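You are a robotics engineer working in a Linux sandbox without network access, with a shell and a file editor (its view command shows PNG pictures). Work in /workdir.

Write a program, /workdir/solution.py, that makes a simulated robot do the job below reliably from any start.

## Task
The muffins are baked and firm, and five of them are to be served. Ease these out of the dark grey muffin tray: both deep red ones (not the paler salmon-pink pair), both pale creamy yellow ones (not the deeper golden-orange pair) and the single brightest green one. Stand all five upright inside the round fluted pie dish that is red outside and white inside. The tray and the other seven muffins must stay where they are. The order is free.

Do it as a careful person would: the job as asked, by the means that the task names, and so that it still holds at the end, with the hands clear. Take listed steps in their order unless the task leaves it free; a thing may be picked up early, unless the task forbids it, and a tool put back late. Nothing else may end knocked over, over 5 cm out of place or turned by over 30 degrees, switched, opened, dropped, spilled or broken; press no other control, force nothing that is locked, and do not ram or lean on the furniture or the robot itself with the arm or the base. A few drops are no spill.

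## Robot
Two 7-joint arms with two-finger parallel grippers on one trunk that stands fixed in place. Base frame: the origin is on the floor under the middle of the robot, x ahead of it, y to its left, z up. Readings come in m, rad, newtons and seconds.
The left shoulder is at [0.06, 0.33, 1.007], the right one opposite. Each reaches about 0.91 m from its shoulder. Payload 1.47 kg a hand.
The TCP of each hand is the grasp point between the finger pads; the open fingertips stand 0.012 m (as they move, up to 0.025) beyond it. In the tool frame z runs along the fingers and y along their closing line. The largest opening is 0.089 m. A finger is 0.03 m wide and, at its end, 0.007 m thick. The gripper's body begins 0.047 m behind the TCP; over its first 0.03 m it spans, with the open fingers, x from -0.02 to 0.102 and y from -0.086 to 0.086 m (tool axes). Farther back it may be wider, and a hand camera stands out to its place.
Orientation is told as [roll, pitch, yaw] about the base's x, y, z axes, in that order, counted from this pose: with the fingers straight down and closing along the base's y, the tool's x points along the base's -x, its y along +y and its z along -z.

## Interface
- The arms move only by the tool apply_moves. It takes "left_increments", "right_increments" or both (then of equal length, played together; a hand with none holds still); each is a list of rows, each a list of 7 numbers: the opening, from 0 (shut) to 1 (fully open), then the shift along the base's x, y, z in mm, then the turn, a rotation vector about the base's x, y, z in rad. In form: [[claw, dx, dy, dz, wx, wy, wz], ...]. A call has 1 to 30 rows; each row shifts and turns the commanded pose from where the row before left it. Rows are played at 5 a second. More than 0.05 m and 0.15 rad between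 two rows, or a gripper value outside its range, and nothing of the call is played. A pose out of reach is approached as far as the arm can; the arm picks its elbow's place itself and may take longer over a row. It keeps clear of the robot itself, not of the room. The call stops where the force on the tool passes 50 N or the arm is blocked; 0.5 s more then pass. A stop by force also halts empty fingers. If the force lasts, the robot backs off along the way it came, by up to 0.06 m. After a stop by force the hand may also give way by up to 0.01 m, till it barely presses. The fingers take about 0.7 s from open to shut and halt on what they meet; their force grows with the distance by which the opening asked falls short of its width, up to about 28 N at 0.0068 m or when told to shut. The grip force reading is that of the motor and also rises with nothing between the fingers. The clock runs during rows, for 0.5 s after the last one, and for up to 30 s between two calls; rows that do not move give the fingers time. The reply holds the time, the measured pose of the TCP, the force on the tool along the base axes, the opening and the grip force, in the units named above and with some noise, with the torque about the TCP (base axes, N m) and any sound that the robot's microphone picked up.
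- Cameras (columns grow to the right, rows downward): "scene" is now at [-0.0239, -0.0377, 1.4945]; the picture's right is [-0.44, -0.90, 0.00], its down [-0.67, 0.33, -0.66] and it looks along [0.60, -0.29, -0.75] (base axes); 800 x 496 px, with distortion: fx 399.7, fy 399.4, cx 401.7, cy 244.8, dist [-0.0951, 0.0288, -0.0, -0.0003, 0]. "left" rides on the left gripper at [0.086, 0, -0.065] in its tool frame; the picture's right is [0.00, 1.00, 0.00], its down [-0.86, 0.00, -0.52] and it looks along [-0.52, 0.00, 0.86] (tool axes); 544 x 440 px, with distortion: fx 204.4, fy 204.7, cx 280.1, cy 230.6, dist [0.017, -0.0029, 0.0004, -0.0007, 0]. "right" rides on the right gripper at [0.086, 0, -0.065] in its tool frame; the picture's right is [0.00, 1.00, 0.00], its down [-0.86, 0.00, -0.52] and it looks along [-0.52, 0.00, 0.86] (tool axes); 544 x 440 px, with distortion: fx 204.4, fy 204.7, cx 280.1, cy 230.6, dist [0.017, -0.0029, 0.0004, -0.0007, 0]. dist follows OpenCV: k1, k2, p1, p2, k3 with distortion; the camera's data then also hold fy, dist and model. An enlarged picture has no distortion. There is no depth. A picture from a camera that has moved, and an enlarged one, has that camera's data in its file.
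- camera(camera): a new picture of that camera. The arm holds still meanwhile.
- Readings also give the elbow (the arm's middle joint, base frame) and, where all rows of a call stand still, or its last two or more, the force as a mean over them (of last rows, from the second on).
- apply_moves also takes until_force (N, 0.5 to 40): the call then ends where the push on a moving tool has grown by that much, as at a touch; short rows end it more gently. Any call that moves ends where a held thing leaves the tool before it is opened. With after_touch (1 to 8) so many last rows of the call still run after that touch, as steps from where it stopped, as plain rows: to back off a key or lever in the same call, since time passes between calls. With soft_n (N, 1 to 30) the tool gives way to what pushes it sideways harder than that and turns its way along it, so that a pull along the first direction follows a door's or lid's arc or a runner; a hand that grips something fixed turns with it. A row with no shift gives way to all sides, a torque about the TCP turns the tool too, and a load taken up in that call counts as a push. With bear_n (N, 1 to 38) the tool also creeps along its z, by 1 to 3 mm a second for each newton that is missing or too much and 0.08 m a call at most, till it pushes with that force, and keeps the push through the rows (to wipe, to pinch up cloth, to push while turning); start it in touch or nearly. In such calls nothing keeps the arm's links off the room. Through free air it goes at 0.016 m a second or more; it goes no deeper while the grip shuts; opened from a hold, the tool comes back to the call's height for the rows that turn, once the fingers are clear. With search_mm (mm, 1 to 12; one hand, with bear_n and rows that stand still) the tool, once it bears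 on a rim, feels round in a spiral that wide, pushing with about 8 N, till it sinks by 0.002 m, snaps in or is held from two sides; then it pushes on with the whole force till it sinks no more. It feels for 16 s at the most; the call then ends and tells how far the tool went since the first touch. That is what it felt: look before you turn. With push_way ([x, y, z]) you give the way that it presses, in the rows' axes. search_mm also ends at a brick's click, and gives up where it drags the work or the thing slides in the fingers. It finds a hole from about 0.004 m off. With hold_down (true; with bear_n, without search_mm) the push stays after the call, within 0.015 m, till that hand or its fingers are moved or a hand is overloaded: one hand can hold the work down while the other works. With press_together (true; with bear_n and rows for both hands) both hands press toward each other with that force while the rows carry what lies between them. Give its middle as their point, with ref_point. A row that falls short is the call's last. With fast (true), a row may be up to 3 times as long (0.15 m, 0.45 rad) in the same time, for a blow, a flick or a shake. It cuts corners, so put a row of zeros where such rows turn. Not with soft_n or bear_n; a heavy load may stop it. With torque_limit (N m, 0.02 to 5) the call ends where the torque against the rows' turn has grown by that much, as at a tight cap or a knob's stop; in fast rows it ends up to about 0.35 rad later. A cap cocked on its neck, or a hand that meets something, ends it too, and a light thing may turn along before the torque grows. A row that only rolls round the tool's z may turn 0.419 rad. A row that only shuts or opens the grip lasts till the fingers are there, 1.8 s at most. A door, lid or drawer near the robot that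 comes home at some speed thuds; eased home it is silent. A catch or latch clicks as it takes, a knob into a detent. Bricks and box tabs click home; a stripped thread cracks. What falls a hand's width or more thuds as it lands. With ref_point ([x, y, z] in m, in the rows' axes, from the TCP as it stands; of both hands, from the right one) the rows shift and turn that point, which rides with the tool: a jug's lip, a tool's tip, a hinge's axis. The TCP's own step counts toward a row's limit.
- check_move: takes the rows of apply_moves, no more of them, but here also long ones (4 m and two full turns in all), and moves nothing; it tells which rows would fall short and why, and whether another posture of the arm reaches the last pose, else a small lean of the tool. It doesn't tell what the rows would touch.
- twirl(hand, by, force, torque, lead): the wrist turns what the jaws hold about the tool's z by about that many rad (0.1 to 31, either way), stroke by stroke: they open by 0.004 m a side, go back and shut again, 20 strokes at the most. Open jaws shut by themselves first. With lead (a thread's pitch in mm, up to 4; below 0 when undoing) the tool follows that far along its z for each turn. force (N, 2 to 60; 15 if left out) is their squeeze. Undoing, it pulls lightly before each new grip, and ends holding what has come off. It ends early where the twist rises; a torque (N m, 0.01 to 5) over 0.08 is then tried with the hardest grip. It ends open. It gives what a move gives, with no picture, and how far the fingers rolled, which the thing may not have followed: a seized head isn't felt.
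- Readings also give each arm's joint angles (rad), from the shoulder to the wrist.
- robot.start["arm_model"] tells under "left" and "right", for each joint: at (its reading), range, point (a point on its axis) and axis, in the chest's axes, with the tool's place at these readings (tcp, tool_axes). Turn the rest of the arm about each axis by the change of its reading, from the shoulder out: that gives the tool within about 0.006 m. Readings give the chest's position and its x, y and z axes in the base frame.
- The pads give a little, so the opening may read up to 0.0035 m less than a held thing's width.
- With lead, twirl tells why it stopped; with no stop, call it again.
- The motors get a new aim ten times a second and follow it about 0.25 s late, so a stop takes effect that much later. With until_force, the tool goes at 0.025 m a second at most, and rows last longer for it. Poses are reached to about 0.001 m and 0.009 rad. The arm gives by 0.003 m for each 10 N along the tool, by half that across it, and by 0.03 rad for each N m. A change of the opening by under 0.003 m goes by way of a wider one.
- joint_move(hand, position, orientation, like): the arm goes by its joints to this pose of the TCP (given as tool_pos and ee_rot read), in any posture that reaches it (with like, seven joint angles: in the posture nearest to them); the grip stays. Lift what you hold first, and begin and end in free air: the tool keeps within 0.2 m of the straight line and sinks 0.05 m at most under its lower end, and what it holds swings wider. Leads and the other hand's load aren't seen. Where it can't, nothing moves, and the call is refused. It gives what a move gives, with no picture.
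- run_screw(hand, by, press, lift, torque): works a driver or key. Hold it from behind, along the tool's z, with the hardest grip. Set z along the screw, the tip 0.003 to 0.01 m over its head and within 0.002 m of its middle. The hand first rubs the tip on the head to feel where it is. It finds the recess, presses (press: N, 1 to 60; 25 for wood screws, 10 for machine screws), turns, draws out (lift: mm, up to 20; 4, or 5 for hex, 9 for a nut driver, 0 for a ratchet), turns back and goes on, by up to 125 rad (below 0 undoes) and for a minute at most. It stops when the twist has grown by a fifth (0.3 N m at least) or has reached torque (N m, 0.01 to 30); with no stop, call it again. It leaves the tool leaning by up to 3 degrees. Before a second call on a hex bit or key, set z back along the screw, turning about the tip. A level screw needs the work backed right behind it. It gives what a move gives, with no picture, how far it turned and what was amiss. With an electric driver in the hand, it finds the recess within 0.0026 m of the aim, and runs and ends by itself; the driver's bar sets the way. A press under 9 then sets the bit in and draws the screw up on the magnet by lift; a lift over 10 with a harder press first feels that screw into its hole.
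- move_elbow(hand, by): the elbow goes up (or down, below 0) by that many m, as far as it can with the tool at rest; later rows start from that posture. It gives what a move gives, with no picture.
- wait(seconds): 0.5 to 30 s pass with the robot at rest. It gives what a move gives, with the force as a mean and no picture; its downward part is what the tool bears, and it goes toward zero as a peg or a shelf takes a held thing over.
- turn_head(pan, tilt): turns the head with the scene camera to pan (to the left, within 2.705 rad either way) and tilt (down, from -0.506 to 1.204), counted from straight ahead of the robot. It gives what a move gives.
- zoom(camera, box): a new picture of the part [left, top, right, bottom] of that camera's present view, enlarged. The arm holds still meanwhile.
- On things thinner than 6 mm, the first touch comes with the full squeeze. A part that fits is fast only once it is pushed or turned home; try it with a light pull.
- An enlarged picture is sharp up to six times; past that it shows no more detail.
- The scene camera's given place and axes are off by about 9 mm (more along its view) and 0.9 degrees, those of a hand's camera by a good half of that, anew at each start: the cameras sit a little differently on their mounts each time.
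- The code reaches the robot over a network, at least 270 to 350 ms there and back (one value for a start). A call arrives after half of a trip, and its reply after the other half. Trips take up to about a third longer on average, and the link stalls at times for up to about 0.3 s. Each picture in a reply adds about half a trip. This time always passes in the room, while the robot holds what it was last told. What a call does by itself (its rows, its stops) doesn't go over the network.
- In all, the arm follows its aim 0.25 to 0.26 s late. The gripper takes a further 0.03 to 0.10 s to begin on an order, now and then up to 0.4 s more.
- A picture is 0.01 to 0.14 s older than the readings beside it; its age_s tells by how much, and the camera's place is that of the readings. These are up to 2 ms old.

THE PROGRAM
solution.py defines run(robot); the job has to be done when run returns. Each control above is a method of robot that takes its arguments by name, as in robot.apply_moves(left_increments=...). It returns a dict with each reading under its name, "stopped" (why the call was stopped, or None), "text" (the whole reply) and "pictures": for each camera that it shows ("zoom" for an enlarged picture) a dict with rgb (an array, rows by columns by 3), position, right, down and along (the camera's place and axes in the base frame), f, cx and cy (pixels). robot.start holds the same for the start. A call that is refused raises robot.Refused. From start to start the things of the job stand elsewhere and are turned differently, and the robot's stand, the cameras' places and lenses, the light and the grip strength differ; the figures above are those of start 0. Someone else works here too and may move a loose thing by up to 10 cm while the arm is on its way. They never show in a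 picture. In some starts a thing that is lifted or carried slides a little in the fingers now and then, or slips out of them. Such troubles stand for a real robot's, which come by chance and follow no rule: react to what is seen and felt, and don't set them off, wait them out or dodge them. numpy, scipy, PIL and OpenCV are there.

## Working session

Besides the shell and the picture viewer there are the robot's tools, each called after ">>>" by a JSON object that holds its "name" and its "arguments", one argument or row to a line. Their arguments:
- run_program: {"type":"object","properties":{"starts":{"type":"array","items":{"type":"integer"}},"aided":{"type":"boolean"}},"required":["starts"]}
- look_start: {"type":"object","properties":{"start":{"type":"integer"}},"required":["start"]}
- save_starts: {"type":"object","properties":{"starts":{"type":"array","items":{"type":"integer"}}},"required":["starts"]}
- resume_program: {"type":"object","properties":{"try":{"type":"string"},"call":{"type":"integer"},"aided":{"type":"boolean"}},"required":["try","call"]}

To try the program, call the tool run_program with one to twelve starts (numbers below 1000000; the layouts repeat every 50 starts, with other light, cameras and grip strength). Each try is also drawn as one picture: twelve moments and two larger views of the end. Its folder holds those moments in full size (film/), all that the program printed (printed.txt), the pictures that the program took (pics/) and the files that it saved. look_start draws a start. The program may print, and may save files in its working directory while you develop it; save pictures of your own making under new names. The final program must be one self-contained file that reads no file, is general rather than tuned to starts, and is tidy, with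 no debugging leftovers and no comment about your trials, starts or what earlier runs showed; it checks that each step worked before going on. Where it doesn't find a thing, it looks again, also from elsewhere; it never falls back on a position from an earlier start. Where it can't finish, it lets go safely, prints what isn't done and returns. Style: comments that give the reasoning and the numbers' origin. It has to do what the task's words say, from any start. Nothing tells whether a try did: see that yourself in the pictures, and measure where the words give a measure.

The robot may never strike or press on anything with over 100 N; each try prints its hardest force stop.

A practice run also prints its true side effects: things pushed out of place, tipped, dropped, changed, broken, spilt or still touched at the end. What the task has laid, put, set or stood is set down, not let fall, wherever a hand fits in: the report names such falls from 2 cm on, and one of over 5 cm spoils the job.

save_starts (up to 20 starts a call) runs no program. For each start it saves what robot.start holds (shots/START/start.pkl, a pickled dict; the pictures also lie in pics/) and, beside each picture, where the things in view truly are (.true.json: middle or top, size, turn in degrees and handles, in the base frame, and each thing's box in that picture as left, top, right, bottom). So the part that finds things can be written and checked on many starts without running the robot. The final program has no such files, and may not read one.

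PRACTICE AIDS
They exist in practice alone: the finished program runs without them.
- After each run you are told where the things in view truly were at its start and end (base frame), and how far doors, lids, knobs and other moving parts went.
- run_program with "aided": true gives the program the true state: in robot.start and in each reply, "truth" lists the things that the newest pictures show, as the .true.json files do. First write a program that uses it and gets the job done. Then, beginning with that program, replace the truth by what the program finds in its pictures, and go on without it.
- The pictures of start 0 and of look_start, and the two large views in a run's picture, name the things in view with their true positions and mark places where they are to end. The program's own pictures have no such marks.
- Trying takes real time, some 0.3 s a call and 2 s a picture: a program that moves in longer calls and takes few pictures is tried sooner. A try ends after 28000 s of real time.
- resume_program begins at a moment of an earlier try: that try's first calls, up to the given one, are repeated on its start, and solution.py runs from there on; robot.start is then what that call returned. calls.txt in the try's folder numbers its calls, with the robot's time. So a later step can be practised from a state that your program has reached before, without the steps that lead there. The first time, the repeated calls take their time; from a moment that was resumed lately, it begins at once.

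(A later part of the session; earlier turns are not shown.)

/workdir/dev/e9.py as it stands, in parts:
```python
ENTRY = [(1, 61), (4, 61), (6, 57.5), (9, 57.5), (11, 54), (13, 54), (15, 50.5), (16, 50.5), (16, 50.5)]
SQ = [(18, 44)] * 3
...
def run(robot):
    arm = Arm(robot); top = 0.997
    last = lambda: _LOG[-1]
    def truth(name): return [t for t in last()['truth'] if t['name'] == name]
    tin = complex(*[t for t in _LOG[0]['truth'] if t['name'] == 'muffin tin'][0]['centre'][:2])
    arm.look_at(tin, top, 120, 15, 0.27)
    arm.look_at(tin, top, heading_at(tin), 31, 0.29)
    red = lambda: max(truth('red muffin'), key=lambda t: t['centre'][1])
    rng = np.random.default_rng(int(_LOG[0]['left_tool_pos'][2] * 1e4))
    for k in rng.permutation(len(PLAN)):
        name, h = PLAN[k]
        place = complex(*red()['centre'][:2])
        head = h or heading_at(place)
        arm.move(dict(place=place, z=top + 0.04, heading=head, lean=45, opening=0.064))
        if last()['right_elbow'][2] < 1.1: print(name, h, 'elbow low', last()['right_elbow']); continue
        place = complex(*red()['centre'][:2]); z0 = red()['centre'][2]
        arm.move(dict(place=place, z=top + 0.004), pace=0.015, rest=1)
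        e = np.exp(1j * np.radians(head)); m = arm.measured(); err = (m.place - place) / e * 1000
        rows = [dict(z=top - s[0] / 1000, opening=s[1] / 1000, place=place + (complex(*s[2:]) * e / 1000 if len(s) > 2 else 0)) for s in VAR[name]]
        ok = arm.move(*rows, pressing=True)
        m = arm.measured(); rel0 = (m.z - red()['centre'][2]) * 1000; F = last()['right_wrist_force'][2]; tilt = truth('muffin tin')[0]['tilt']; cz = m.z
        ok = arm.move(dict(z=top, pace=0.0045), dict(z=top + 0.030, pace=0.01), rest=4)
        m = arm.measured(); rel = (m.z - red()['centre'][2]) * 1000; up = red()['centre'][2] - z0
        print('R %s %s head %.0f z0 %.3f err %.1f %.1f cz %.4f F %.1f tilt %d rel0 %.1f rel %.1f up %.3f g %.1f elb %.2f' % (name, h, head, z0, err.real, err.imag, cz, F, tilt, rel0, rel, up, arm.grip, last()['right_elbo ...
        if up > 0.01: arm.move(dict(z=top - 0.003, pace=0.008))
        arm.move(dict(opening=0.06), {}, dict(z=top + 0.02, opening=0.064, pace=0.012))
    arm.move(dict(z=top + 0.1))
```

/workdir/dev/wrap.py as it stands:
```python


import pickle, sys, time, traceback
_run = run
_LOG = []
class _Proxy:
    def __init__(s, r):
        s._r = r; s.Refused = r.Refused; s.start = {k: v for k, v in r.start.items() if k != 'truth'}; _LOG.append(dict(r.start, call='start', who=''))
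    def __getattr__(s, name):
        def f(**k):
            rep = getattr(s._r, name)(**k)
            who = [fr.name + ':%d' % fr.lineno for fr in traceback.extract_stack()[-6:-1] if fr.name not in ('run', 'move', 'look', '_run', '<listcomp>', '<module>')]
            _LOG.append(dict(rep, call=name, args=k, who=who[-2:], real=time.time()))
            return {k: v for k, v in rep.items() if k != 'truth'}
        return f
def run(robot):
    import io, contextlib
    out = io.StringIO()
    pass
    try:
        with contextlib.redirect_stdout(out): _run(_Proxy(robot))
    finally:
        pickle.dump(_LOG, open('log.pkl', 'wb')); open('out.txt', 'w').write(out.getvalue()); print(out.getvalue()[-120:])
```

>>> {"name": "run_program", "arguments": {
  "starts": [2,17,18,21,22,1,4,36],
  "aided": true
}}

```text
start 2: the program ran to its end; ended at 249 s after 110 calls; force stops 0; side effects: none; picture: runs/014_start2/film.png
truly, at the start (base frame, m): bright green muffin middle [0.519, -0.272, 0.989]; pie dish top [0.463, -0.586, 0.947], turned -178.0 degrees; yellow muffin middle [0.519, -0.188, 0.989]; yellow muffin middle [0.519, -0.105, 0.989]; red muffin middle [0.436, -0.188, 0.989]; red muffin middle [0.436, -0.104, 0.988]; pink muffin middle [0.436, -0.272, 0.989]; muffin tin middle [0.519, -0.23, 0.982], turned -90.0 degrees; olive green muffin middle [0.603, -0.104, 0.989]; oven glove middle [0.519, -0.228, 0.954], turned 0.0 degrees; olive green muffin middle [0.603, -0.188, 0.989]; pink muffin middle [0.435, -0.354, 0.987]; cooker front right knob middle [0.477, 0.025, 0.825], turned to 0.0 degrees (shut 0.0, open 160.0); cooker oven dial middle [0.477, 0.25, 0.825], turned to 0.0 degrees (shut 0.0, open 260.0); cooker back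 right knob middle [0.477, 0.115, 0.825], turned to 0.0 degrees (shut 0.0, open 160.0); orange muffin middle [0.603, -0.272, 0.989]
truly, at the end (base frame, m): bright green muffin middle [0.516, -0.268, 0.989]; yellow muffin middle [0.512, -0.184, 0.989]; yellow muffin middle [0.508, -0.101, 0.989]; red muffin middle [0.429, -0.188, 0.989]; red muffin middle [0.424, -0.108, 0.988]; muffin tin middle [0.515, -0.228, 0.982], turned -87.0 degrees; pink muffin middle [0.433, -0.272, 0.989]; olive green muffin middle [0.593, -0.097, 0.989]; olive green muffin middle [0.596, -0.181, 0.989]; oven glove middle [0.519, -0.23, 0.954], turned 0.0 degrees; orange muffin middle [0.6, -0.264, 0.989]; pink muffin middle [0.436, -0.355, 0.987]; pale green muffin middle [0.52, -0.351, 0.988]; orange muffin middle [0.604, -0.348, 0.989]; cooker front right knob middle [0.477, 0.025, 0.825], turned to 0.0 degrees (shut 0.0, open 160.0); cooker back right knob middle [0.477, 0.115, 0.825], turned to 0.0 degrees (shut 0.0, open 160.0)
truly, parts that move: cooker front right knob turns from 0 (shut) to 160 (open) degrees: 0 at the start, 0 to 0 on the way, 0 at the end; cooker oven dial turns from 0 (shut) to 260 (open) degrees: 0 at the start, 0 to 0 on the way, 0 at the end; cooker back right knob turns from 0 (shut) to 160 (open) degrees: 0 at the start, 0 to 0 on the way, 0 at the end
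g 1.7 elb 1.27
R wide 50 head 50 z0 0.988 err -1.0 0.4 cz 0.9820 F 5.2 tilt 1 rel0 -2.0 rel 2.0 up 0.037 g 0.9 elb 1.27

start 17: the program ran to its end; ended at 247 s after 110 calls; force stops 0; side effects: none; picture: runs/014_start17/film.png
truly, at the start (base frame, m): bright green muffin middle [0.519, -0.272, 0.989]; pie dish top [0.473, -0.66, 0.947], turned 2.0 degrees; yellow muffin middle [0.519, -0.188, 0.989]; yellow muffin middle [0.519, -0.105, 0.989]; red muffin middle [0.436, -0.188, 0.989]; red muffin middle [0.436, -0.104, 0.988]; pink muffin middle [0.436, -0.272, 0.989]; muffin tin middle [0.519, -0.23, 0.982], turned -90.0 degrees; olive green muffin middle [0.603, -0.104, 0.989]; oven glove middle [0.519, -0.228, 0.954], turned 0.0 degrees; olive green muffin middle [0.603, -0.188, 0.989]; pink muffin middle [0.435, -0.354, 0.987]; cooker oven dial middle [0.477, 0.25, 0.825], turned to 0.0 degrees (shut 0.0, open 260.0); orange muffin middle [0.603, -0.272, 0.989]; pale green muffin middle [0.52, -0.355, 0.988]; cooker back right knob middle [0.477, 0.115, 0.825], turned to 0.0 degrees (shut 0.0, open 160.0)
truly, at the end (base frame, m): bright green muffin middle [0.509, -0.266, 0.989]; yellow muffin middle [0.505, -0.182, 0.989]; yellow muffin middle [0.503, -0.098, 0.989]; red muffin middle [0.423, -0.185, 0.989]; red muffin middle [0.421, -0.106, 0.988]; muffin tin middle [0.509, -0.226, 0.982], turned -88.0 degrees; pink muffin middle [0.426, -0.27, 0.989]; olive green muffin middle [0.587, -0.095, 0.989]; olive green muffin middle [0.59, -0.179, 0.989]; oven glove middle [0.519, -0.229, 0.954], turned 0.0 degrees; orange muffin middle [0.593, -0.262, 0.989]; pink muffin middle [0.429, -0.352, 0.987]; pale green muffin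 middle [0.513, -0.349, 0.988]; orange muffin middle [0.596, -0.346, 0.989]; cooker front right knob middle [0.477, 0.025, 0.825], turned to 0.0 degrees (shut 0.0, open 160.0); cooker back right knob middle [0.477, 0.115, 0.825], turned to 0.0 degrees (shut 0.0, open 160.0)
truly, parts that move: cooker oven dial turns from 0 (shut) to 260 (open) degrees: 0 at the start, 0 to 0 on the way, 0 at the end; cooker back right knob turns from 0 (shut) to 160 (open) degrees: 0 at the start, 0 to 0 on the way, 0 at the end; cooker front right knob turns from 0 (shut) to 160 (open) degrees: 0 at the start, 0 to 0 on the way, 0 at the end
g 1.0 elb 1.27
R res2 50 head 50 z0 0.988 err 0.1 0.1 cz 0.9810 F 2.7 tilt 0 rel0 -3.0 rel -0.1 up 0.039 g 1.5 elb 1.27

start 18: the program ran to its end; ended at 249 s after 108 calls; force stops 0; side effects: none; picture: runs/014_start18/film.png
truly, at the start (base frame, m): bright green muffin middle [0.519, -0.272, 0.989]; pie dish top [0.477, -0.789, 0.947], turned 4.0 degrees; yellow muffin middle [0.519, -0.188, 0.989]; yellow muffin middle [0.519, -0.105, 0.989]; red muffin middle [0.436, -0.188, 0.989]; red muffin middle [0.436, -0.104, 0.988]; pink muffin middle [0.436, -0.272, 0.989]; muffin tin middle [0.519, -0.23, 0.982], turned -90.0 degrees; oven glove middle [0.519, -0.229, 0.954], turned 0.0 degrees; olive green muffin middle [0.603, -0.105, 0.989]; olive green muffin middle [0.603, -0.188, 0.989]; pink muffin middle [0.435, -0.354, 0.987]; orange muffin middle [0.603, -0.272, 0.989]; pale green muffin middle [0.519, -0.355, 0.988]; orange muffin middle [0.603, -0.355, 0.989]; cooker front right knob middle [0.477, 0.025, 0.825], turned to 0.0 degrees (shut 0.0, open 160.0)
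truly, at the end (base frame, m): bright green muffin middle [0.514, -0.267, 0.989]; pie dish top [0.477, -0.789, 0.947], turned 4.0 degrees; yellow muffin middle [0.51, -0.183, 0.989]; yellow muffin middle [0.507, -0.1, 0.989]; red muffin middle [0.427, -0.188, 0.989]; red muffin middle [0.426, -0.106, 0.988]; muffin tin middle [0.514, -0.227, 0.982], turned -88.0 degrees; olive green muffin middle [0.591, -0.097, 0.989]; pink muffin middle [0.431, -0.271, 0.989]; olive green muffin middle [0.595, -0.18, 0.989]; oven glove middle [0.519, -0.229, 0.954], turned 0.0 degrees; orange muffin middle [0.598, -0.263, 0.989]; pink muffin middle [0.435, -0.354, 0.987]; pale green muffin middle [0.519, -0.35, 0.988]; orange muffin middle [0.603, -0.347, 0.989]; cooker front right knob middle [0.477, 0.025, 0.825], turned to 0.0 degrees (shut 0.0, open 160.0)
truly, parts that move: cooker front right knob turns from 0 (shut) to 160 (open) degrees: 0 at the start, 0 to 0 on the way, 0 at the end; cooker back right knob turns from 0 (shut) to 160 (open) degrees: 0 at the start, 0 to 0 on the way, 0 at the end
7 elb 1.27
R base None head 81 z0 0.988 err -1.4 -1.6 cz 0.9836 F 6.4 tilt 6 rel0 10.6 rel 39.7 up 0.000 g 0.0 elb 1.28

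start 21: the program ran to its end; ended at 249 s after 110 calls; force stops 0; side effects: none; picture: runs/014_start21/film.png
truly, at the start (base frame, m): bright green muffin middle [0.519, -0.272, 0.989]; pie dish top [0.485, -0.629, 0.947], turned -96.0 degrees; yellow muffin middle [0.519, -0.188, 0.989]; yellow muffin middle [0.519, -0.105, 0.989]; red muffin middle [0.436, -0.188, 0.989]; red muffin middle [0.436, -0.104, 0.988]; pink muffin middle [0.436, -0.272, 0.989]; muffin tin middle [0.519, -0.23, 0.982], turned -90.0 degrees; oven glove middle [0.519, -0.229, 0.954], turned 0.0 degrees; olive green muffin middle [0.603, -0.105, 0.989]; olive green muffin middle [0.603, -0.188, 0.989]; pink muffin middle [0.435, -0.354, 0.987]; orange muffin middle [0.603, -0.272, 0.989]; pale green muffin middle [0.519, -0.355, 0.988]; orange muffin middle [0.603, -0.355, 0.989]; cooker front right knob middle [0.477, 0.025, 0.825], turned to 0.0 degrees (shut 0.0, open 160.0)
truly, at the end (base frame, m): bright green muffin middle [0.507, -0.269, 0.989]; yellow muffin middle [0.51, -0.185, 0.989]; yellow muffin middle [0.512, -0.102, 0.989]; red muffin middle [0.427, -0.182, 0.989]; red muffin middle [0.429, -0.102, 0.988]; muffin tin middle [0.51, -0.229, 0.982], turned -92.0 degrees; pink muffin middle [0.424, -0.267, 0.989]; olive green muffin middle [0.597, -0.104, 0.989]; olive green muffin middle [0.594, -0.188, 0.989]; oven glove middle [0.519, -0.229, 0.954], turned 0.0 degrees; orange muffin middle [0.591, -0.271, 0.989]; pink muffin middle [0.421, -0.349, 0.987]; pale green muffin middle [0.505, -0.352, 0.988]; orange muffin middle [0.589, -0.355, 0.989]; cooker front right knob middle [0.477, 0.025, 0.825], turned to 0.0 degrees (shut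 0.0, open 160.0); large burner cap middle [0.64, 0.107, 0.901], turned -90.0 degrees
truly, parts that move: cooker front right knob turns from 0 (shut) to 160 (open) degrees: 0 at the start, 0 to 0 on the way, 0 at the end; cooker back right knob turns from 0 (shut) to 160 (open) degrees: 0 at the start, 0 to 0 on the way, 0 at the end
 0.9 elb 1.28
R sawu 50 head 50 z0 0.988 err -0.3 0.6 cz 0.9818 F 3.3 tilt 0 rel0 -3.2 rel -0.8 up 0.041 g 1.5 elb 1.27

start 22: the program ran to its end; ended at 245 s after 108 calls; force stops 0; side effects: none; picture: runs/014_start22/film.png
truly, at the start (base frame, m): bright green muffin middle [0.519, -0.272, 0.989]; pie dish top [0.491, -0.718, 0.947], turned 178.0 degrees; yellow muffin middle [0.519, -0.188, 0.989]; yellow muffin middle [0.519, -0.105, 0.989]; red muffin middle [0.436, -0.188, 0.989]; red muffin middle [0.436, -0.104, 0.988]; pink muffin middle [0.436, -0.272, 0.989]; muffin tin middle [0.519, -0.23, 0.982], turned -90.0 degrees; oven glove middle [0.519, -0.229, 0.954], turned 0.0 degrees; olive green muffin middle [0.603, -0.105, 0.989]; pink muffin middle [0.435, -0.354, 0.987]; olive green muffin middle [0.603, -0.188, 0.989]; pale green muffin middle [0.519, -0.355, 0.988]; orange muffin middle [0.603, -0.272, 0.989]; orange muffin middle [0.603, -0.355, 0.989]; cooker front right knob middle [0.477, 0.025, 0.825], turned to 0.0 degrees (shut 0.0, open 160.0)
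truly, at the end (base frame, m): bright green muffin middle [0.509, -0.27, 0.989]; yellow muffin middle [0.511, -0.185, 0.989]; yellow muffin middle [0.513, -0.102, 0.989]; red muffin middle [0.428, -0.184, 0.989]; red muffin middle [0.427, -0.105, 0.994]; muffin tin middle [0.512, -0.229, 0.982], turned -91.0 degrees; pink muffin middle [0.426, -0.268, 0.989]; olive green muffin middle [0.597, -0.104, 0.989]; olive green muffin middle [0.595, -0.188, 0.989]; oven glove middle [0.519, -0.229, 0.954], turned 0.0 degrees; orange muffin middle [0.593, -0.272, 0.989]; pink muffin middle [0.424, -0.35, 0.987]; pale green muffin middle [0.507, -0.353, 0.988]; orange muffin middle [0.591, -0.356, 0.989]; cooker front right knob middle [0.477, 0.025, 0.825], turned to 0.0 degrees (shut 0.0, open 160.0); cooker back right knob middle [0.477, 0.115, 0.825], turned to 0.0 degrees (shut 0.0, open 160.0)
truly, parts that move: cooker front right knob turns from 0 (shut) to 160 (open) degrees: 0 at the start, 0 to 0 on the way, 0 at the end; cooker back right knob turns from 0 (shut) to 160 (open) degrees: 0 at the start, 0 to 0 on the way, 0 at the end
 1.3 elb 1.27
R deep 50 head 50 z0 0.995 err -0.5 0.1 cz 0.9781 F 4.6 tilt 2 rel0 -6.9 rel -3.6 up 0.035 g 0.8 elb 1.27

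start 1: the program ran to its end; ended at 247 s after 111 calls; force stops 0; side effects: none; picture: runs/014_start1/film.png
truly, at the start (base frame, m): bright green muffin middle [0.519, -0.322, 0.989]; pie dish top [0.466, -0.626, 0.947], turned 88.0 degrees; yellow muffin middle [0.519, -0.238, 0.989]; yellow muffin middle [0.519, -0.155, 0.989]; red muffin middle [0.436, -0.238, 0.989]; red muffin middle [0.436, -0.154, 0.988]; pink muffin middle [0.436, -0.322, 0.989]; muffin tin middle [0.519, -0.28, 0.982], turned -90.0 degrees; olive green muffin middle [0.603, -0.155, 0.989]; oven glove middle [0.519, -0.279, 0.954], turned 0.0 degrees; olive green muffin middle [0.603, -0.238, 0.989]; pink muffin middle [0.435, -0.404, 0.987]; cooker front right knob middle [0.477, -0.025, 0.825], turned to 0.0 degrees (shut 0.0, open 160.0)
truly, at the end (base frame, m): bright green muffin middle [0.511, -0.321, 0.989]; yellow muffin middle [0.511, -0.236, 0.989]; yellow muffin middle [0.512, -0.153, 0.989]; red muffin middle [0.428, -0.236, 0.989]; red muffin middle [0.43, -0.157, 0.988]; muffin tin middle [0.512, -0.281, 0.982], turned -90.0 degrees; pink muffin middle [0.428, -0.321, 0.989]; olive green muffin middle [0.596, -0.154, 0.989]; olive green muffin middle [0.595, -0.237, 0.989]; oven glove middle [0.519, -0.28, 0.954], turned 0.0 degrees; orange muffin middle [0.595, -0.321, 0.989]; pink muffin middle [0.427, -0.403, 0.987]; pale green muffin middle [0.511, -0.404, 0.988]; orange muffin middle [0.594, -0.405, 0.989]; cooker front right knob middle [0.477, -0.025, 0.825], turned to 0.0 degrees (shut 0.0, open 160.0); cooker back right knob middle [0.477, 0.065, 0.825], turned to 0.0 degrees (shut 0.0, open 160.0)
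truly, parts that move: cooker front right knob turns from 0 (shut) to 160 (open) degrees: 0 at the start, 0 to 0 on the way, 0 at the end; cooker back right knob turns from 0 (shut) to 160 (open) degrees: 0 at the start, 0 to 0 on the way, 0 at the end
 1.3 elb 1.26
R base 28 head 28 z0 0.988 err -0.5 -0.2 cz 0.9815 F 3.6 tilt 0 rel0 -2.5 rel 0.6 up 0.039 g 1.6 elb 1.25

start 4: the program ran to its end; ended at 238 s after 107 calls; force stops 0; side effects: none; picture: runs/014_start4/film.png
truly, at the start (base frame, m): bright green muffin middle [0.519, -0.372, 0.989]; pie dish top [0.496, -0.727, 0.947], turned 179.0 degrees; yellow muffin middle [0.519, -0.288, 0.989]; yellow muffin middle [0.519, -0.205, 0.989]; red muffin middle [0.436, -0.288, 0.989]; red muffin middle [0.436, -0.204, 0.988]; pink muffin middle [0.436, -0.372, 0.989]; muffin tin middle [0.519, -0.33, 0.982], turned -90.0 degrees; olive green muffin middle [0.603, -0.205, 0.989]; oven glove middle [0.519, -0.329, 0.954], turned 0.0 degrees; olive green muffin middle [0.603, -0.288, 0.989]; pink muffin middle [0.435, -0.454, 0.987]; cooker oven dial middle [0.477, 0.15, 0.825], turned to 0.0 degrees (shut 0.0, open 260.0); orange muffin middle [0.603, -0.372, 0.989]; pale green muffin middle [0.519, -0.455, 0.988]; cooker front right knob middle [0.477, -0.075, 0.825], turned to 0.0 degrees (shut 0.0, open 160.0)
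truly, at the end (base frame, m): bright green muffin middle [0.513, -0.37, 0.989]; yellow muffin middle [0.515, -0.286, 0.989]; yellow muffin middle [0.518, -0.203, 0.989]; red muffin middle [0.432, -0.284, 0.989]; red muffin middle [0.435, -0.203, 0.988]; muffin tin middle [0.515, -0.33, 0.982], turned -92.0 degrees; pink muffin middle [0.43, -0.368, 0.989]; olive green muffin middle [0.602, -0.206, 0.989]; olive green muffin middle [0.6, -0.289, 0.989]; oven glove middle [0.519, -0.329, 0.954], turned 0.0 degrees; orange muffin middle [0.597, -0.372, 0.989]; pink muffin middle [0.428, -0.45, 0.987]; pale green muffin middle [0.511, -0.453, 0.988]; orange muffin middle [0.595, -0.456, 0.989]; cooker front right knob middle [0.477, -0.075, 0.825], turned to 0.0 degrees (shut 0.0, open 160.0); large burner cap middle [0.64, 0.007, 0.901], turned -90.0 degrees
truly, parts that move: cooker oven dial turns from 0 (shut) to 260 (open) degrees: 0 at the start, 0 to 0 on the way, 0 at the end; cooker front right knob turns from 0 (shut) to 160 (open) degrees: 0 at the start, 0 to 0 on the way, 0 at the end; cooker back right knob turns from 0 (shut) to 160 (open) degrees: 0 at the start, 0 to 0 on the way, 0 at the end
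1.0 elb 1.24
R res1 50 head 50 z0 0.988 err -1.5 -0.6 cz 0.9815 F 3.9 tilt 0 rel0 -2.5 rel -0.3 up 0.040 g 1.9 elb 1.24

start 36: the program ran to its end; ended at 249 s after 109 calls; force stops 0; side effects: none; picture: runs/014_start36/film.png
truly, at the start (base frame, m): bright green muffin middle [0.519, -0.122, 0.989]; pie dish top [0.491, -0.509, 0.947], turned -179.0 degrees; yellow muffin middle [0.519, -0.038, 0.989]; yellow muffin middle [0.519, 0.045, 0.989]; red muffin middle [0.436, -0.038, 0.989]; red muffin middle [0.436, 0.046, 0.988]; pink muffin middle [0.436, -0.122, 0.989]; muffin tin middle [0.519, -0.08, 0.982], turned -90.0 degrees; pink muffin middle [0.435, -0.204, 0.987]; oven glove middle [0.519, -0.079, 0.954], turned 0.0 degrees; pale green muffin middle [0.52, -0.205, 0.988]; olive green muffin middle [0.603, -0.038, 0.989]; orange muffin middle [0.603, -0.122, 0.989]; olive green muffin middle [0.603, 0.045, 0.989]; orange muffin middle [0.603, -0.205, 0.989]; small burner cap middle [0.643, 0.543, 0.901], turned -90.0 degrees
truly, at the end (base frame, m): bright green muffin middle [0.51, -0.119, 0.989]; yellow muffin middle [0.51, -0.035, 0.989]; yellow muffin middle [0.511, 0.048, 0.989]; red muffin middle [0.427, -0.036, 0.989]; red muffin middle [0.427, 0.046, 0.988]; muffin tin middle [0.512, -0.078, 0.982], turned -90.0 degrees; pink muffin middle [0.427, -0.119, 0.989]; olive green muffin middle [0.595, 0.048, 0.989]; olive green muffin middle [0.594, -0.035, 0.989]; oven glove middle [0.519, -0.079, 0.954], turned 0.0 degrees; orange muffin middle [0.594, -0.119, 0.989]; pink muffin middle [0.427, -0.202, 0.987]; pale green muffin middle [0.511, -0.202, 0.988]; cooker front right knob middle [0.477, 0.175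, 0.825], turned to 0.0 degrees (shut 0.0, open 160.0); orange muffin middle [0.594, -0.203, 0.989]; small burner cap middle [0.643, 0.543, 0.901], turned -90.0 degrees
truly, parts that move: cooker front right knob turns from 0 (shut) to 160 (open) degrees: 0 at the start, 0 to 0 on the way, 0 at the end; cooker back right knob turns from 0 (shut) to 160 (open) degrees: 0 at the start, 0 to 0 on the way, 0 at the end
g 1.0 elb 1.31
R p40 50 head 50 z0 0.988 err -0.0 -0.1 cz 0.9810 F 4.0 tilt 0 rel0 -3.0 rel 1.3 up 0.038 g 2.0 elb 1.30
```

```bash
cd /workdir && cat > dev/r9.py <<'E'
import glob,collections,sys,numpy as np
D=collections.defaultdict(list)
for f in sorted(glob.glob('runs/%s_*/out.txt'%sys.argv[1])):
    for l in open(f):
        w=l.split()
        if w[0]!='R': print(f,l.strip()); continue
        g=lambda k:float(w[w.index(k)+1])
        D[w[1],w[2]].append('%.0f'%g('rel')+('^' if g('z0')>0.9905 else '')+('(t%d)'%g('tilt') if g('tilt')>3 else '')+('[h%.0f]'%g('head') if w[2]=='None' else ''))
for k in sorted(D): print(k,' '.join(D[k]))
E
python dev/r9.py 014; cat runs/014_start18/out.txt | cut -c1-130
```

```text
('base', '28') 1 3 3 4 4 4 1 6
('base', '40') 2 2 2 2 40 39 40 43
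('base', '50') 0 0 2 1 4 40 2 -0 0 -0 2 0 5 38 6 39(t6)
('base', '62') 1 4 2 40(t4) 1 2 2 -1
('base', 'None') 0[h75] -0[h75] 17[h81] 0^(t5)[h82] 18(t4)[h81] 40(t6)[h81] 0[h81] 4[h81] 14[h81] 5[h81] 14[h81] 39[h81] 3[h72] 16[h72] 3[h68] 42[h69]
('deep', '50') 32(t7) 32^(t7) 2(t4) 1 1 -4^ 3 0
('p40', '50') 0 2 2 2 1 2 1 16
('p47', '50') 0 32 40 40 1 2 0 2
('res1', '50') -2 4 40 0 3 0 -1 -0
('res1', 'None') 1[h75] 1^[h82] 3^[h82] 39[h81] 5[h81] 26[h81] 2[h73] 1[h69]
('res2', '50') -1 -0 -7 -1 -0 1 -1 -4
('sawu', '50') 1 0 4 -0 -1 6 1 39(t5)
('sawv', '50') -2 -0 3 2 1 0 -0 1
('shal', '50') 6 2 2 1 1 3 0 2
('slow', '50') 39 2 -3^ 4 1 39 39(t4) 39
('wide', '50') 1 4^ 4 2 39 2 1 3
R p47 50 head 50 z0 0.988 err 0.7 -0.8 cz 0.9839 F 4.8 tilt 1 rel0 -0.1 rel 40.2 up 0.000 g 0.1 elb 1.28
R sawv 50 head 50 z0 0.988 err 0.6 2.9 cz 0.9806 F 4.2 tilt 2 rel0 -2.4 rel 3.3 up 0.034 g 0.9 elb 1.28
R sawu 50 head 50 z0 0.988 err 0.1 0.3 cz 0.9818 F 5.4 tilt 2 rel0 -2.2 rel 4.1 up 0.036 g 1.0 elb 1.28
R shal 50 head 50 z0 0.988 err 1.3 0.8 cz 0.9842 F 3.3 tilt 0 rel0 -1.8 rel 2.4 up 0.036 g 1.7 elb 1.27
R base 28 head 28 z0 0.988 err -2.1 1.3 cz 0.9833 F 5.1 tilt 1 rel0 -1.7 rel 3.0 up 0.036 g 1.6 elb 1.27
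R base None head 81 z0 0.988 err -1.1 -0.3 cz 0.9786 F 4.0 tilt 4 rel0 -0.4 rel 17.6 up 0.000 g 0.1 elb 1.28
R p40 50 head 50 z0 0.988 err -0.6 -0.2 cz 0.9835 F 4.1 tilt 1 rel0 -2.5 rel 2.1 up 0.039 g 1.9 elb 1.28
R base 40 head 40 z0 0.988 err 0.1 1.5 cz 0.9825 F 4.3 tilt 0 rel0 -2.5 rel 1.9 up 0.038 g 1.5 elb 1.27
R deep 50 head 50 z0 0.988 err -1.0 -1.2 cz 0.9761 F 3.2 tilt 4 rel0 -0.9 rel 2.5 up 0.035 g 1.2 elb 1.27
R base 50 head 50 z0 0.988 err -0.8 0.1 cz 0.9830 F 3.0 tilt 1 rel0 -2.0 rel 3.8 up 0.036 g 1.3 elb 1.27
R base 62 head 62 z0 0.988 err 0.2 1.1 cz 0.9825 F 4.4 tilt 0 rel0 -2.5 rel 1.7 up 0.038 g 0.3 elb 1.27
R wide 50 head 50 z0 0.988 err -0.2 -0.5 cz 0.9833 F 4.7 tilt 0 rel0 -2.7 rel 3.7 up 0.036 g 0.9 elb 1.27
R slow 50 head 50 z0 0.993 err 0.6 -0.4 cz 0.9817 F 3.8 tilt 0 rel0 -6.3 rel -3.2 up 0.036 g 1.7 elb 1.27
R res1 None head 82 z0 0.994 err 0.7 0.5 cz 0.9821 F 3.2 tilt 0 rel0 -1.9 rel 2.8 up 0.031 g 1.4 elb 1.28
R res1 50 head 50 z0 0.988 err 0.4 -0.4 cz 0.9812 F 3.6 tilt 2 rel0 -2.8 rel 40.0 up 0.000 g 0.0 elb 1.27
R base 50 head 50 z0 0.988 err -0.5 -1.9 cz 0.9816 F 4.0 tilt 2 rel0 -2.4 rel 40.2 up -0.001 g 0.1 elb 1.27
R res2 50 head 50 z0 0.987 err -1.5 -1.1 cz 0.9809 F 1.9 tilt 0 rel0 -7.1 rel -6.6 up 0.045 g 0.7 elb 1.27
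R base None head 81 z0 0.988 err -1.4 -1.6 cz 0.9836 F 6.4 tilt 6 rel0 10.6 rel 39.7 up 0.000 g 0.0 elb 1.28
```

```bash
cd /workdir && python - <<'E'
import glob
for f in sorted(glob.glob('runs/014_*/out.txt')):
    s=''
    for l in open(f):
        w=l.split(); g=lambda k:float(w[w.index(k)+1])
        s+=' %s%s:%.0f/%.0f%s'%(w[1],'%.0f'%g('head'),g('rel0'),g('rel'),'!!' if g('rel')>10 else '')
    print(f.split('/')[1],s)
E
grep -h "rel [1-4][0-9]" runs/014_*/out.txt | cut -c1-110; cat runs/014_start4/printed.txt | tail -3 | cut -c1-300
```

```text
014_start1  shal50:1/6 res175:-4/1 p4050:-2/0 slow50:1/39!! sawu50:-3/1 base50:-3/0 base75:-3/0 base75:-3/-0 base40:-2/2 wide50:-2/1 res250:-3/-1 p4750:-3/0 base62:-3/1 res150:-3/-2 deep50:12/32!! base50:-3/0 sawv50:-4/-2 base28:-2/1
014_start17  res150:-1/4 base50:-2/2 base81:-0/17!! base62:-2/4 shal50:-2/2 base40:-2/2 slow50:-3/2 sawu50:-3/0 p4050:-2/2 sawv50:-3/-0 base28:-2/3 p4750:-2/32!! base82:-2/0 wide50:-1/4 res182:-4/1 deep50:6/32!! base50:-2/1 res250:-3/-0
014_start18  p4750:-0/40!! sawv50:-2/3 sawu50:-2/4 shal50:-2/2 base28:-2/3 base81:-0/18!! p4050:-2/2 base40:-2/2 deep50:-1/2 base50:-2/4 base62:-2/2 wide50:-3/4 slow50:-6/-3 res182:-2/3 res150:-3/40!! base50:-2/40!! res250:-7/-7 base81:11/40!!
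014_start2  slow50:-1/4 p4050:-2/2 res181:-1/39!! res150:-2/0 sawu50:-3/-0 base81:-4/0 base62:11/40!! shal50:-2/1 base40:-2/2 base81:-1/4 base28:0/4 sawv50:-3/2 base50:-2/2 res250:-3/-1 base50:-3/-0 p4750:-2/40!! deep50:-2/1 wide50:-2/2
014_start21  res150:-1/3 slow50:-3/1 p4750:-3/1 base28:-1/4 res181:-1/5 wide50:0/39!! p4050:-3/1 base40:-2/40!! base50:-2/0 base81:-0/14!! res250:-3/-0 shal50:-3/1 sawv50:-3/1 deep50:-2/1 base81:-2/5 base62:-3/1 base50:-2/-0 sawu50:-3/-1
014_start22  res181:-1/26!! sawu50:-1/6 shal50:-1/3 base50:-2/2 base40:-1/39!! slow50:1/39!! p4050:-2/2 base81:-2/14!! base62:-3/2 sawv50:-3/0 res250:-3/1 base50:-2/0 wide50:-2/2 base28:-1/4 base81:-1/39!! p4750:-2/2 res150:-2/0 deep50:-7/-4
014_start36  base50:-1/5 deep50:-1/3 res250:-4/-1 sawu50:-3/1 base62:-2/2 wide50:-2/1 res150:-4/-1 base72:-3/3 shal50:-3/0 base50:-1/38!! slow50:2/39!! base40:-2/40!! sawv50:-4/-0 p4750:-3/0 base28:-2/1 base72:-1/16!! res173:-2/2 p4050:-3/1
014_start4  base50:0/6 slow50:5/39!! base68:-2/3 deep50:-3/0 base50:11/39!! base28:1/6 p4050:-2/16!! base62:-5/-1 res250:-6/-4 sawu50:12/39!! wide50:-2/3 base69:0/42!! p4750:-2/2 shal50:-1/2 base40:-1/43!! res169:-2/1 sawv50:-3/1 res150:-2/-0
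R slow 50 head 50 z0 0.988 err -0.4 1.1 cz 0.9822 F 4.5 tilt 2 rel0 1.2 rel 39.4 up 0.000 g 0.1 elb 1.27
R deep 50 head 50 z0 0.988 err 0.0 1.3 cz 0.9821 F 8.1 tilt 7 rel0 12.1 rel 31.9 up -0.001 g 0.0 elb 1.26
R base None head 81 z0 0.988 err 0.1 -0.0 cz 0.9817 F 4.3 tilt 2 rel0 -0.3 rel 17.1 up 0.000 g 0.0 elb 1.29
R p47 50 head 50 z0 0.988 err -0.6 0.2 cz 0.9825 F 2.4 tilt 0 rel0 -1.5 rel 31.9 up 0.008 g 0.0 elb 1.28
R deep 50 head 50 z0 0.994 err -0.8 0.3 cz 0.9819 F 6.7 tilt 7 rel0 5.9 rel 31.6 up -0.006 g 0.1 elb 1.27
R p47 50 head 50 z0 0.988 err 0.7 -0.8 cz 0.9839 F 4.8 tilt 1 rel0 -0.1 rel 40.2 up 0.000 g 0.1 elb 1.28
R base None head 81 z0 0.988 err -1.1 -0.3 cz 0.9786 F 4.0 tilt 4 rel0 -0.4 rel 17.6 up 0.000 g 0.1 elb 1.28
R res1 50 head 50 z0 0.988 err 0.4 -0.4 cz 0.9812 F 3.6 tilt 2 rel0 -2.8 rel 40.0 up 0.000 g 0.0 elb 1.27
R base 50 head 50 z0 0.988 err -0.5 -1.9 cz 0.9816 F 4.0 tilt 2 rel0 -2.4 rel 40.2 up -0.001 g 0.1 elb 1.27
R base None head 81 z0 0.988 err -1.4 -1.6 cz 0.9836 F 6.4 tilt 6 rel0 10.6 rel 39.7 up 0.000 g 0.0 elb 1.28
R res1 None head 81 z0 0.988 err -0.5 -1.2 cz 0.9821 F 4.3 tilt 2 rel0 -0.9 rel 38.8 up 0.000 g 0.0 elb 1.29
R base 62 head 62 z0 0.988 err 0.1 0.4 cz 0.9857 F 7.1 tilt 4 rel0 10.7 rel 39.8 up 0.000 g 0.0 elb 1.28
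R p47 50 head 50 z0 0.988 err -0.2 -1.0 cz 0.9824 F 3.3 tilt 0 rel0 -1.6 rel 39.8 up -0.001 g 0.1 elb 1.27
R wide 50 head 50 z0 0.988 err -1.4 0.4 cz 0.9834 F 4.9 tilt 2 rel0 0.4 rel 38.9 up 0.000 g 0.1 elb 1.27
R base 40 head 40 z0 0.988 err -0.9 0.1 cz 0.9822 F 4.5 tilt 1 rel0 -1.8 rel 39.6 up 0.000 g 0.0 elb 1.27
R base None head 81 z0 0.988 err -0.9 -0.4 cz 0.9818 F 3.7 tilt 2 rel0 -0.2 rel 13.7 up -0.001 g 0.1 elb 1.29
R res1 None head 81 z0 0.988 err 0.8 -0.0 cz 0.9817 F 4.3 tilt 2 rel0 -1.3 rel 25.8 up 0.000 g 0.0 elb 1.29
R base 40 head 40 z0 0.988 err -0.6 -0.6 cz 0.9823 F 4.7 tilt 1 rel0 -0.7 rel 39.1 up 0.000 g 0.2 elb 1.27
R slow 50 head 50 z0 0.988 err 0.3 0.9 cz 0.9822 F 3.3 tilt 2 rel0 1.2 rel 39.1 up 0.000 g 0.0 elb 1.27
R base None head 81 z0 0.988 err -0.3 0.0 cz 0.9822 F 4.2 tilt 1 rel0 -1.8 rel 13.6 up -0.001 g 0.1 elb 1.29
R base None head 81 z0 0.988 err -0.1 0.1 cz 0.9817 F 4.7 tilt 2 rel0 -1.3 rel 39.2 up -0.001 g 0.1 elb 1.29
R base 50 head 50 z0 0.988 err 0.8 0.1 cz 0.9803 F 4.3 tilt 3 rel0 -0.7 rel 37.5 up 0.000 g 0.0 elb 1.30
R slow 50 head 50 z0 0.988 err 0.1 -1.0 cz 0.9809 F 4.3 tilt 4 rel0 1.9 rel 39.2 up 0.000 g 0.0 elb 1.30
R base 40 head 40 z0 0.988 err -0.3 2.2 cz 0.9823 F 4.6 tilt 1 rel0 -1.7 rel 39.8 up 0.000 g 0.0 elb 1.30
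R base None head 72 z0 0.988 err -0.1 -0.6 cz 0.9820 F 4.7 tilt 2 rel0 -1.0 rel 16.2 up -0.001 g 0.0 elb 1.30
R slow 50 head 50 z0 0.988 err -2.0 -0.8 cz 0.9818 F 2.6 tilt 3 rel0 4.8 rel 38.6 up 0.000 g 0.1 elb 1.24
R base 50 head 50 z0 0.988 err -0.2 1.0 cz 0.9841 F 5.9 tilt 6 rel0 11.1 rel 38.6 up 0.000 g 0.0 elb 1.25
R p40 50 head 50 z0 0.988 err -0.8 -0.1 cz 0.9826 F 4.6 tilt 1 rel0 -2.4 rel 15.8 up 0.000 g 0.1 elb 1.25
R sawu 50 head 50 z0 0.988 err -1.6 2.0 cz 0.9849 F 7.6 tilt 5 rel0 11.9 rel 38.6 up 0.000 g 0.1 elb 1.25
R base None head 69 z0 0.988 err 0.2 0.8 cz 0.9822 F 4.2 tilt 1 rel0 0.2 rel 41.5 up 0.000 g 0.0 elb 1.26
R base 40 head 40 z0 0.988 err 0.3 -0.7 cz 0.9831 F 4.7 tilt 1 rel0 -0.9 rel 43.1 up -0.001 g 0.0 elb 1.24
1.0 elb 1.24
R res1 50 head 50 z0 0.988 err -1.5 -0.6 cz 0.9815 F 3.9 tilt 0 rel0 -2.5 rel -0.3 up 0.040 g 1.9 elb 1.24
```

```bash
cd /workdir && grep -E "^(in|shut)" runs/010_start16/printed.txt | cut -c1-120 | sed 's/ \+/ /g'; grep -E "cor" runs/007_start7/printed.txt | cut -c1-110 | sed 's/ \+/ /g'
```

```text
in cz 0.9938 F [1.1, -0.3, 2.5] o 0.0608 gf 0.2 | m [ 0 -1 986] top 1.003 REL 7.8 | tin [ 0 0 -2] 0 
in cz 0.9901 F [-0.4, 0.2, 5.8] o 0.0586 gf 1.0 | m [ 0 -1 983] top 1.000 REL 7.1 | tin [ 0 0 -5] 0 
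in cz 0.9846 F [-0.6, 0.4, 6.6] o 0.0537 gf 0.1 | m [ 0 -1 983] top 1.000 REL 1.6 | tin [ 0 0 -4] 0 
in cz 0.9819 F [0.9, 0.1, 6.5] o 0.0505 gf 0.2 | m [ 0 -1 982] top 1.000 REL -0.1 | tin [ 0 0 -4] 0 
in cz 0.9793 F [0.8, 0.0, 7.5] o 0.0465 gf 3.2 | m [ 0 -1 982] top 1.000 REL -2.7 | tin [ 0 0 -4] 0 
shut cz 0.9791 F [-0.7, -1.6, 10.5] o 0.0411 gf 3.6 | m [ 0 -1 982] top 1.000 REL -2.9 | tin [ 0 0 -4] 0 
in cz 0.9937 F [0.2, -0.1, 2.1] o 0.0610 gf 0.2 | m [ 1 0 985] top 1.003 REL 8.7 | tin [-1 0 -2] 0 
in cz 0.9885 F [0.4, 0.9, 2.7] o 0.0576 gf 0.5 | m [ 0 0 981] top 0.998 REL 7.5 | tin [-2 0 -2] 2 
in cz 0.9839 F [0.9, -1.3, 4.7] o 0.0539 gf 0.0 | m [ -1 1 980] top 0.997 REL 3.9 | tin [-2 0 -1] 3 
in cz 0.9816 F [-0.2, 0.3, 4.9] o 0.0507 gf 1.3 | m [ 0 1 980] top 0.998 REL 1.6 | tin [-2 0 0] 3 
in cz 0.9796 F [-0.6, 0.8, 4.2] o 0.0478 gf 2.0 | m [ -1 0 981] top 0.998 REL -1.4 | tin [-2 0 2] 3 
shut cz 0.9788 F [-0.9, 0.0, 4.8] o 0.0410 gf 3.2 | m [ -1 1 980] top 0.998 REL -1.2 | tin [-2 0 4] 4 
in cz 0.9940 F [-1.4, 0.3, 2.9] o 0.0613 gf 0.1 | m [ 0 -1 986] top 1.005 REL 8.0 | tin [-2 0 -2] 0 
in cz 0.9895 F [-2.3, -1.3, 5.9] o 0.0576 gf 1.2 | m [ 0 -2 983] top 1.001 REL 6.5 | tin [-2 0 -6] 0 
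in cz 0.9842 F [1.3, -0.4, 5.8] o 0.0542 gf 0.7 | m [ 1 -1 983] top 1.001 REL 1.2 | tin [-2 0 -5] 0 
in cz 0.9819 F [2.3, -0.2, 6.0] o 0.0505 gf 0.6 | m [ 0 -1 983] top 1.002 REL -1.1 | tin [-2 0 -4] 0 
in cz 0.9797 F [1.1, -1.3, 6.8] o 0.0460 gf 1.6 | m [ 0 -1 983] top 1.001 REL -3.3 | tin [-3 0 -4] 0 
shut cz 0.9792 F [-1.4, -0.6, 7.2] o 0.0414 gf 4.2 | m [ -1 -1 982] top 1.001 REL -2.8 | tin [-3 0 -4] 0 
over t 9.0 cor [ 0.52 -0.2888 1.0023] F [0.4, 0.0, 0.5] open 0.0641 gf 0.1 elb [ 0. -0.43 1.28] 
0.996 0.062 t 11.2 cor [ 0.5189 -0.2879 0.9965] F [-0.6, 0.5, 0.4] open 0.0621 gf 0.3 elb [ 0. -0.43 1.28]
0.993 0.058 t 12.8 cor [ 0.5193 -0.2877 0.9944] F [0.3, 0.8, 1.0] open 0.058 gf 0.0 elb [ 0. -0.43 1.28] 
0.990 0.054 t 14.5 cor [ 0.5189 -0.2881 0.9913] F [1.1, 0.1, 3.2] open 0.054 gf 0.1 elb [ 0. -0.43 1.28] 
0.987 0.050 t 16.2 cor [ 0.5178 -0.288 0.9875] F [1.1, -0.4, 4.4] open 0.0492 gf 0.9 elb [ 0. -0.43 1.28]
0.987 0.046 t 17.8 cor [ 0.5181 -0.2879 0.987 ] F [-0.1, 0.8, 4.0] open 0.046 gf 1.5 elb [ 0. -0.43 1.28] 
lift 14 t 21.0 cor [ 0.5196 -0.2871 0.9997] F [0.2, 0.2, 0.1] open 0.0455 gf 0.5 elb [-0. -0.44 1.28] 
lift 44 t 23.5 cor [ 0.52 -0.2874 1.0298] F [0.3, -0.3, -0.5] open 0.0455 gf 0.2 elb [-0. -0.43 1.28]
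over t 32.3 cor [ 0.5164 -0.3728 1.0026] F [0.0, -0.6, -0.1] open 0.0644 gf 0.1 elb [-0.01 -0.44 1.27]
0.996 0.062 t 34.0 cor [ 0.5205 -0.3717 0.9962] F [-0.5, -0.2, 1.0] open 0.0625 gf 0.3 elb [-0. -0.45 1.28
0.993 0.056 t 35.6 cor [ 0.5193 -0.3715 0.9929] F [2.3, -0.8, 1.6] open 0.0568 gf 0.0 elb [-0. -0.45 1.27]
0.990 0.056 t 37.3 cor [ 0.5193 -0.3717 0.9901] F [0.9, 0.6, 2.8] open 0.056 gf 0.0 elb [-0. -0.45 1.27] 
0.987 0.052 t 38.9 cor [ 0.5192 -0.3722 0.9868] F [0.1, -0.4, 4.1] open 0.0519 gf 0.3 elb [-0. -0.45 1.27]
0.984 0.048 t 40.6 cor [ 0.5191 -0.3721 0.9843] F [0.8, 0.7, 5.5] open 0.0481 gf 2.0 elb [ 0. -0.45 1.27] 
0.984 0.044 t 42.4 cor [ 0.5195 -0.3719 0.984 ] F [-0.6, 0.7, 5.6] open 0.0439 gf 2.9 elb [-0. -0.45 1.27]
0.984 0.040 t 44.1 cor [ 0.5196 -0.3718 0.9841] F [-0.3, 0.3, 5.5] open 0.0404 gf 3.4 elb [-0. -0.45 1.28]
lift 14 t 47.3 cor [ 0.5185 -0.3721 0.9959] F [0.2, -0.3, -0.6] open 0.0398 gf 1.7 elb [-0. -0.45 1.27]
lift 44 t 49.8 cor [ 0.5188 -0.373 1.0262] F [-0.2, -0.8, -0.5] open 0.0398 gf 2.2 elb [-0.01 -0.45 1.27
over t 59.0 cor [ 0.4364 -0.2876 1.0017] F [0.4, -1.0, 0.4] open 0.0642 gf 0.1 elb [ 0.03 -0.37 1.3 ] 
0.996 0.062 t 60.6 cor [ 0.4362 -0.2884 0.9966] F [0.1, -0.4, 0.9] open 0.0625 gf 0.2 elb [ 0.03 -0.37 1.3 ]
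0.995 0.054 t 62.5 cor [ 0.4354 -0.2882 0.9946] F [0.5, 0.2, 1.2] open 0.0544 gf 0.5 elb [ 0.03 -0.38 1.3 ] 
0.993 0.050 t 64.2 cor [ 0.4369 -0.2879 0.9939] F [0.4, 0.1, 2.2] open 0.05 gf 0.0 elb [ 0.03 -0.37 1.3 ] 
0.990 0.046 t 65.8 cor [ 0.436 -0.2877 0.9924] F [1.7, 0.0, 4.0] open 0.0453 gf 1.7 elb [ 0.03 -0.37 1.3 ] 
0.988 0.042 t 67.5 cor [ 0.4361 -0.2881 0.9902] F [-0.4, 0.6, 8.1] open 0.0425 gf 2.6 elb [ 0.03 -0.37 1.3 ]
0.988 0.038 t 69.1 cor [ 0.4368 -0.2886 0.9898] F [-0.6, -1.8, 10.5] open 0.039 gf 4.8 elb [ 0.03 -0.37 1.3 
lift 14 t 72.3 cor [ 0.4352 -0.2886 0.9977] F [0.2, 0.3, 1.2] open 0.0381 gf 2.0 elb [ 0.03 -0.37 1.3 ] 
lift 44 t 73.8 cor [ 0.4354 -0.2892 1.0067] F [0.3, -1.0, 0.6] open 0.0374 gf 0.1 elb [ 0.03 -0.37 1.3 ] 
```

```bash
cd /workdir && python - <<'E'
s=open('dev/e9.py').read()
a=s.index('VAR = {'); b=s.index('def run(')
new='''NAR = [(1, 61), (2, 61), (3, 55.5), (3, 55.5), (6, 55.5), (8, 52), (10, 52), (12, 48.5), (13, 48.5)]
SHAL = [(1, 61), (3, 61), (5, 57.5), (7, 57.5), (9, 54), (11, 54), (13, 50.5), (14, 50.5), (14, 50.5)]
def sq(d): return [(d, 44)] * 3
def cyc(d, o=53): return [(d - 4, o)] * 3 + [(d - 2, 49.5), (d - 1, 49.5)] + sq(d)
VAR = {
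 'res2': ENTRY + SQ + cyc(18) * 2,
 'sh2': SHAL + sq(15) + cyc(15) * 2,
 'n1': NAR + sq(15) + cyc(16),
 'n2': NAR + sq(15) + cyc(16) * 2,
 'n3': NAR + sq(15) + cyc(16) * 3,
 'n2v': NAR + sq(15) + ([(12, 53), (12, 53, 0, 2), (13, 53, 0, 2), (13, 53, 0, -2), (14, 49.5, 0, -2), (15, 49.5)] + sq(16)) * 2,
 'n2up': NAR + sq(15) + ([(12, 44), (8, 44), (8, 44), (8, 54), (11, 54), (13, 54), (14, 49.5), (15, 49.5)] + sq(16)) * 2,
 'n2w': NAR + sq(15) + ([(11, 56)] * 3 + [(13, 52.5), (14, 49), (15, 49)] + sq(16)) * 2,
}
PLAN = [(n, h) for n in VAR for h in (None, 50)]

'''
s=s[:a]+new+s[b:]
s=s.replace("arm.grip, last()['right_elbow'][2]))","arm.grip, last()['right_elbow'][2]), 'cock %.0f off %.0f' % (np.ptp(np.array(red()['corners'])[:, 2]) * 1000, abs(complex(*red()['centre'][:2]) - m.place) * 1000))")
open('dev/e10.py','w').write(s)
E
cat dev/p1.py dev/p2.py dev/e10.py dev/wrap.py > solution.py && python -c "import ast;ast.parse(open('solution.py').read())"
```

```text
(no output)
```

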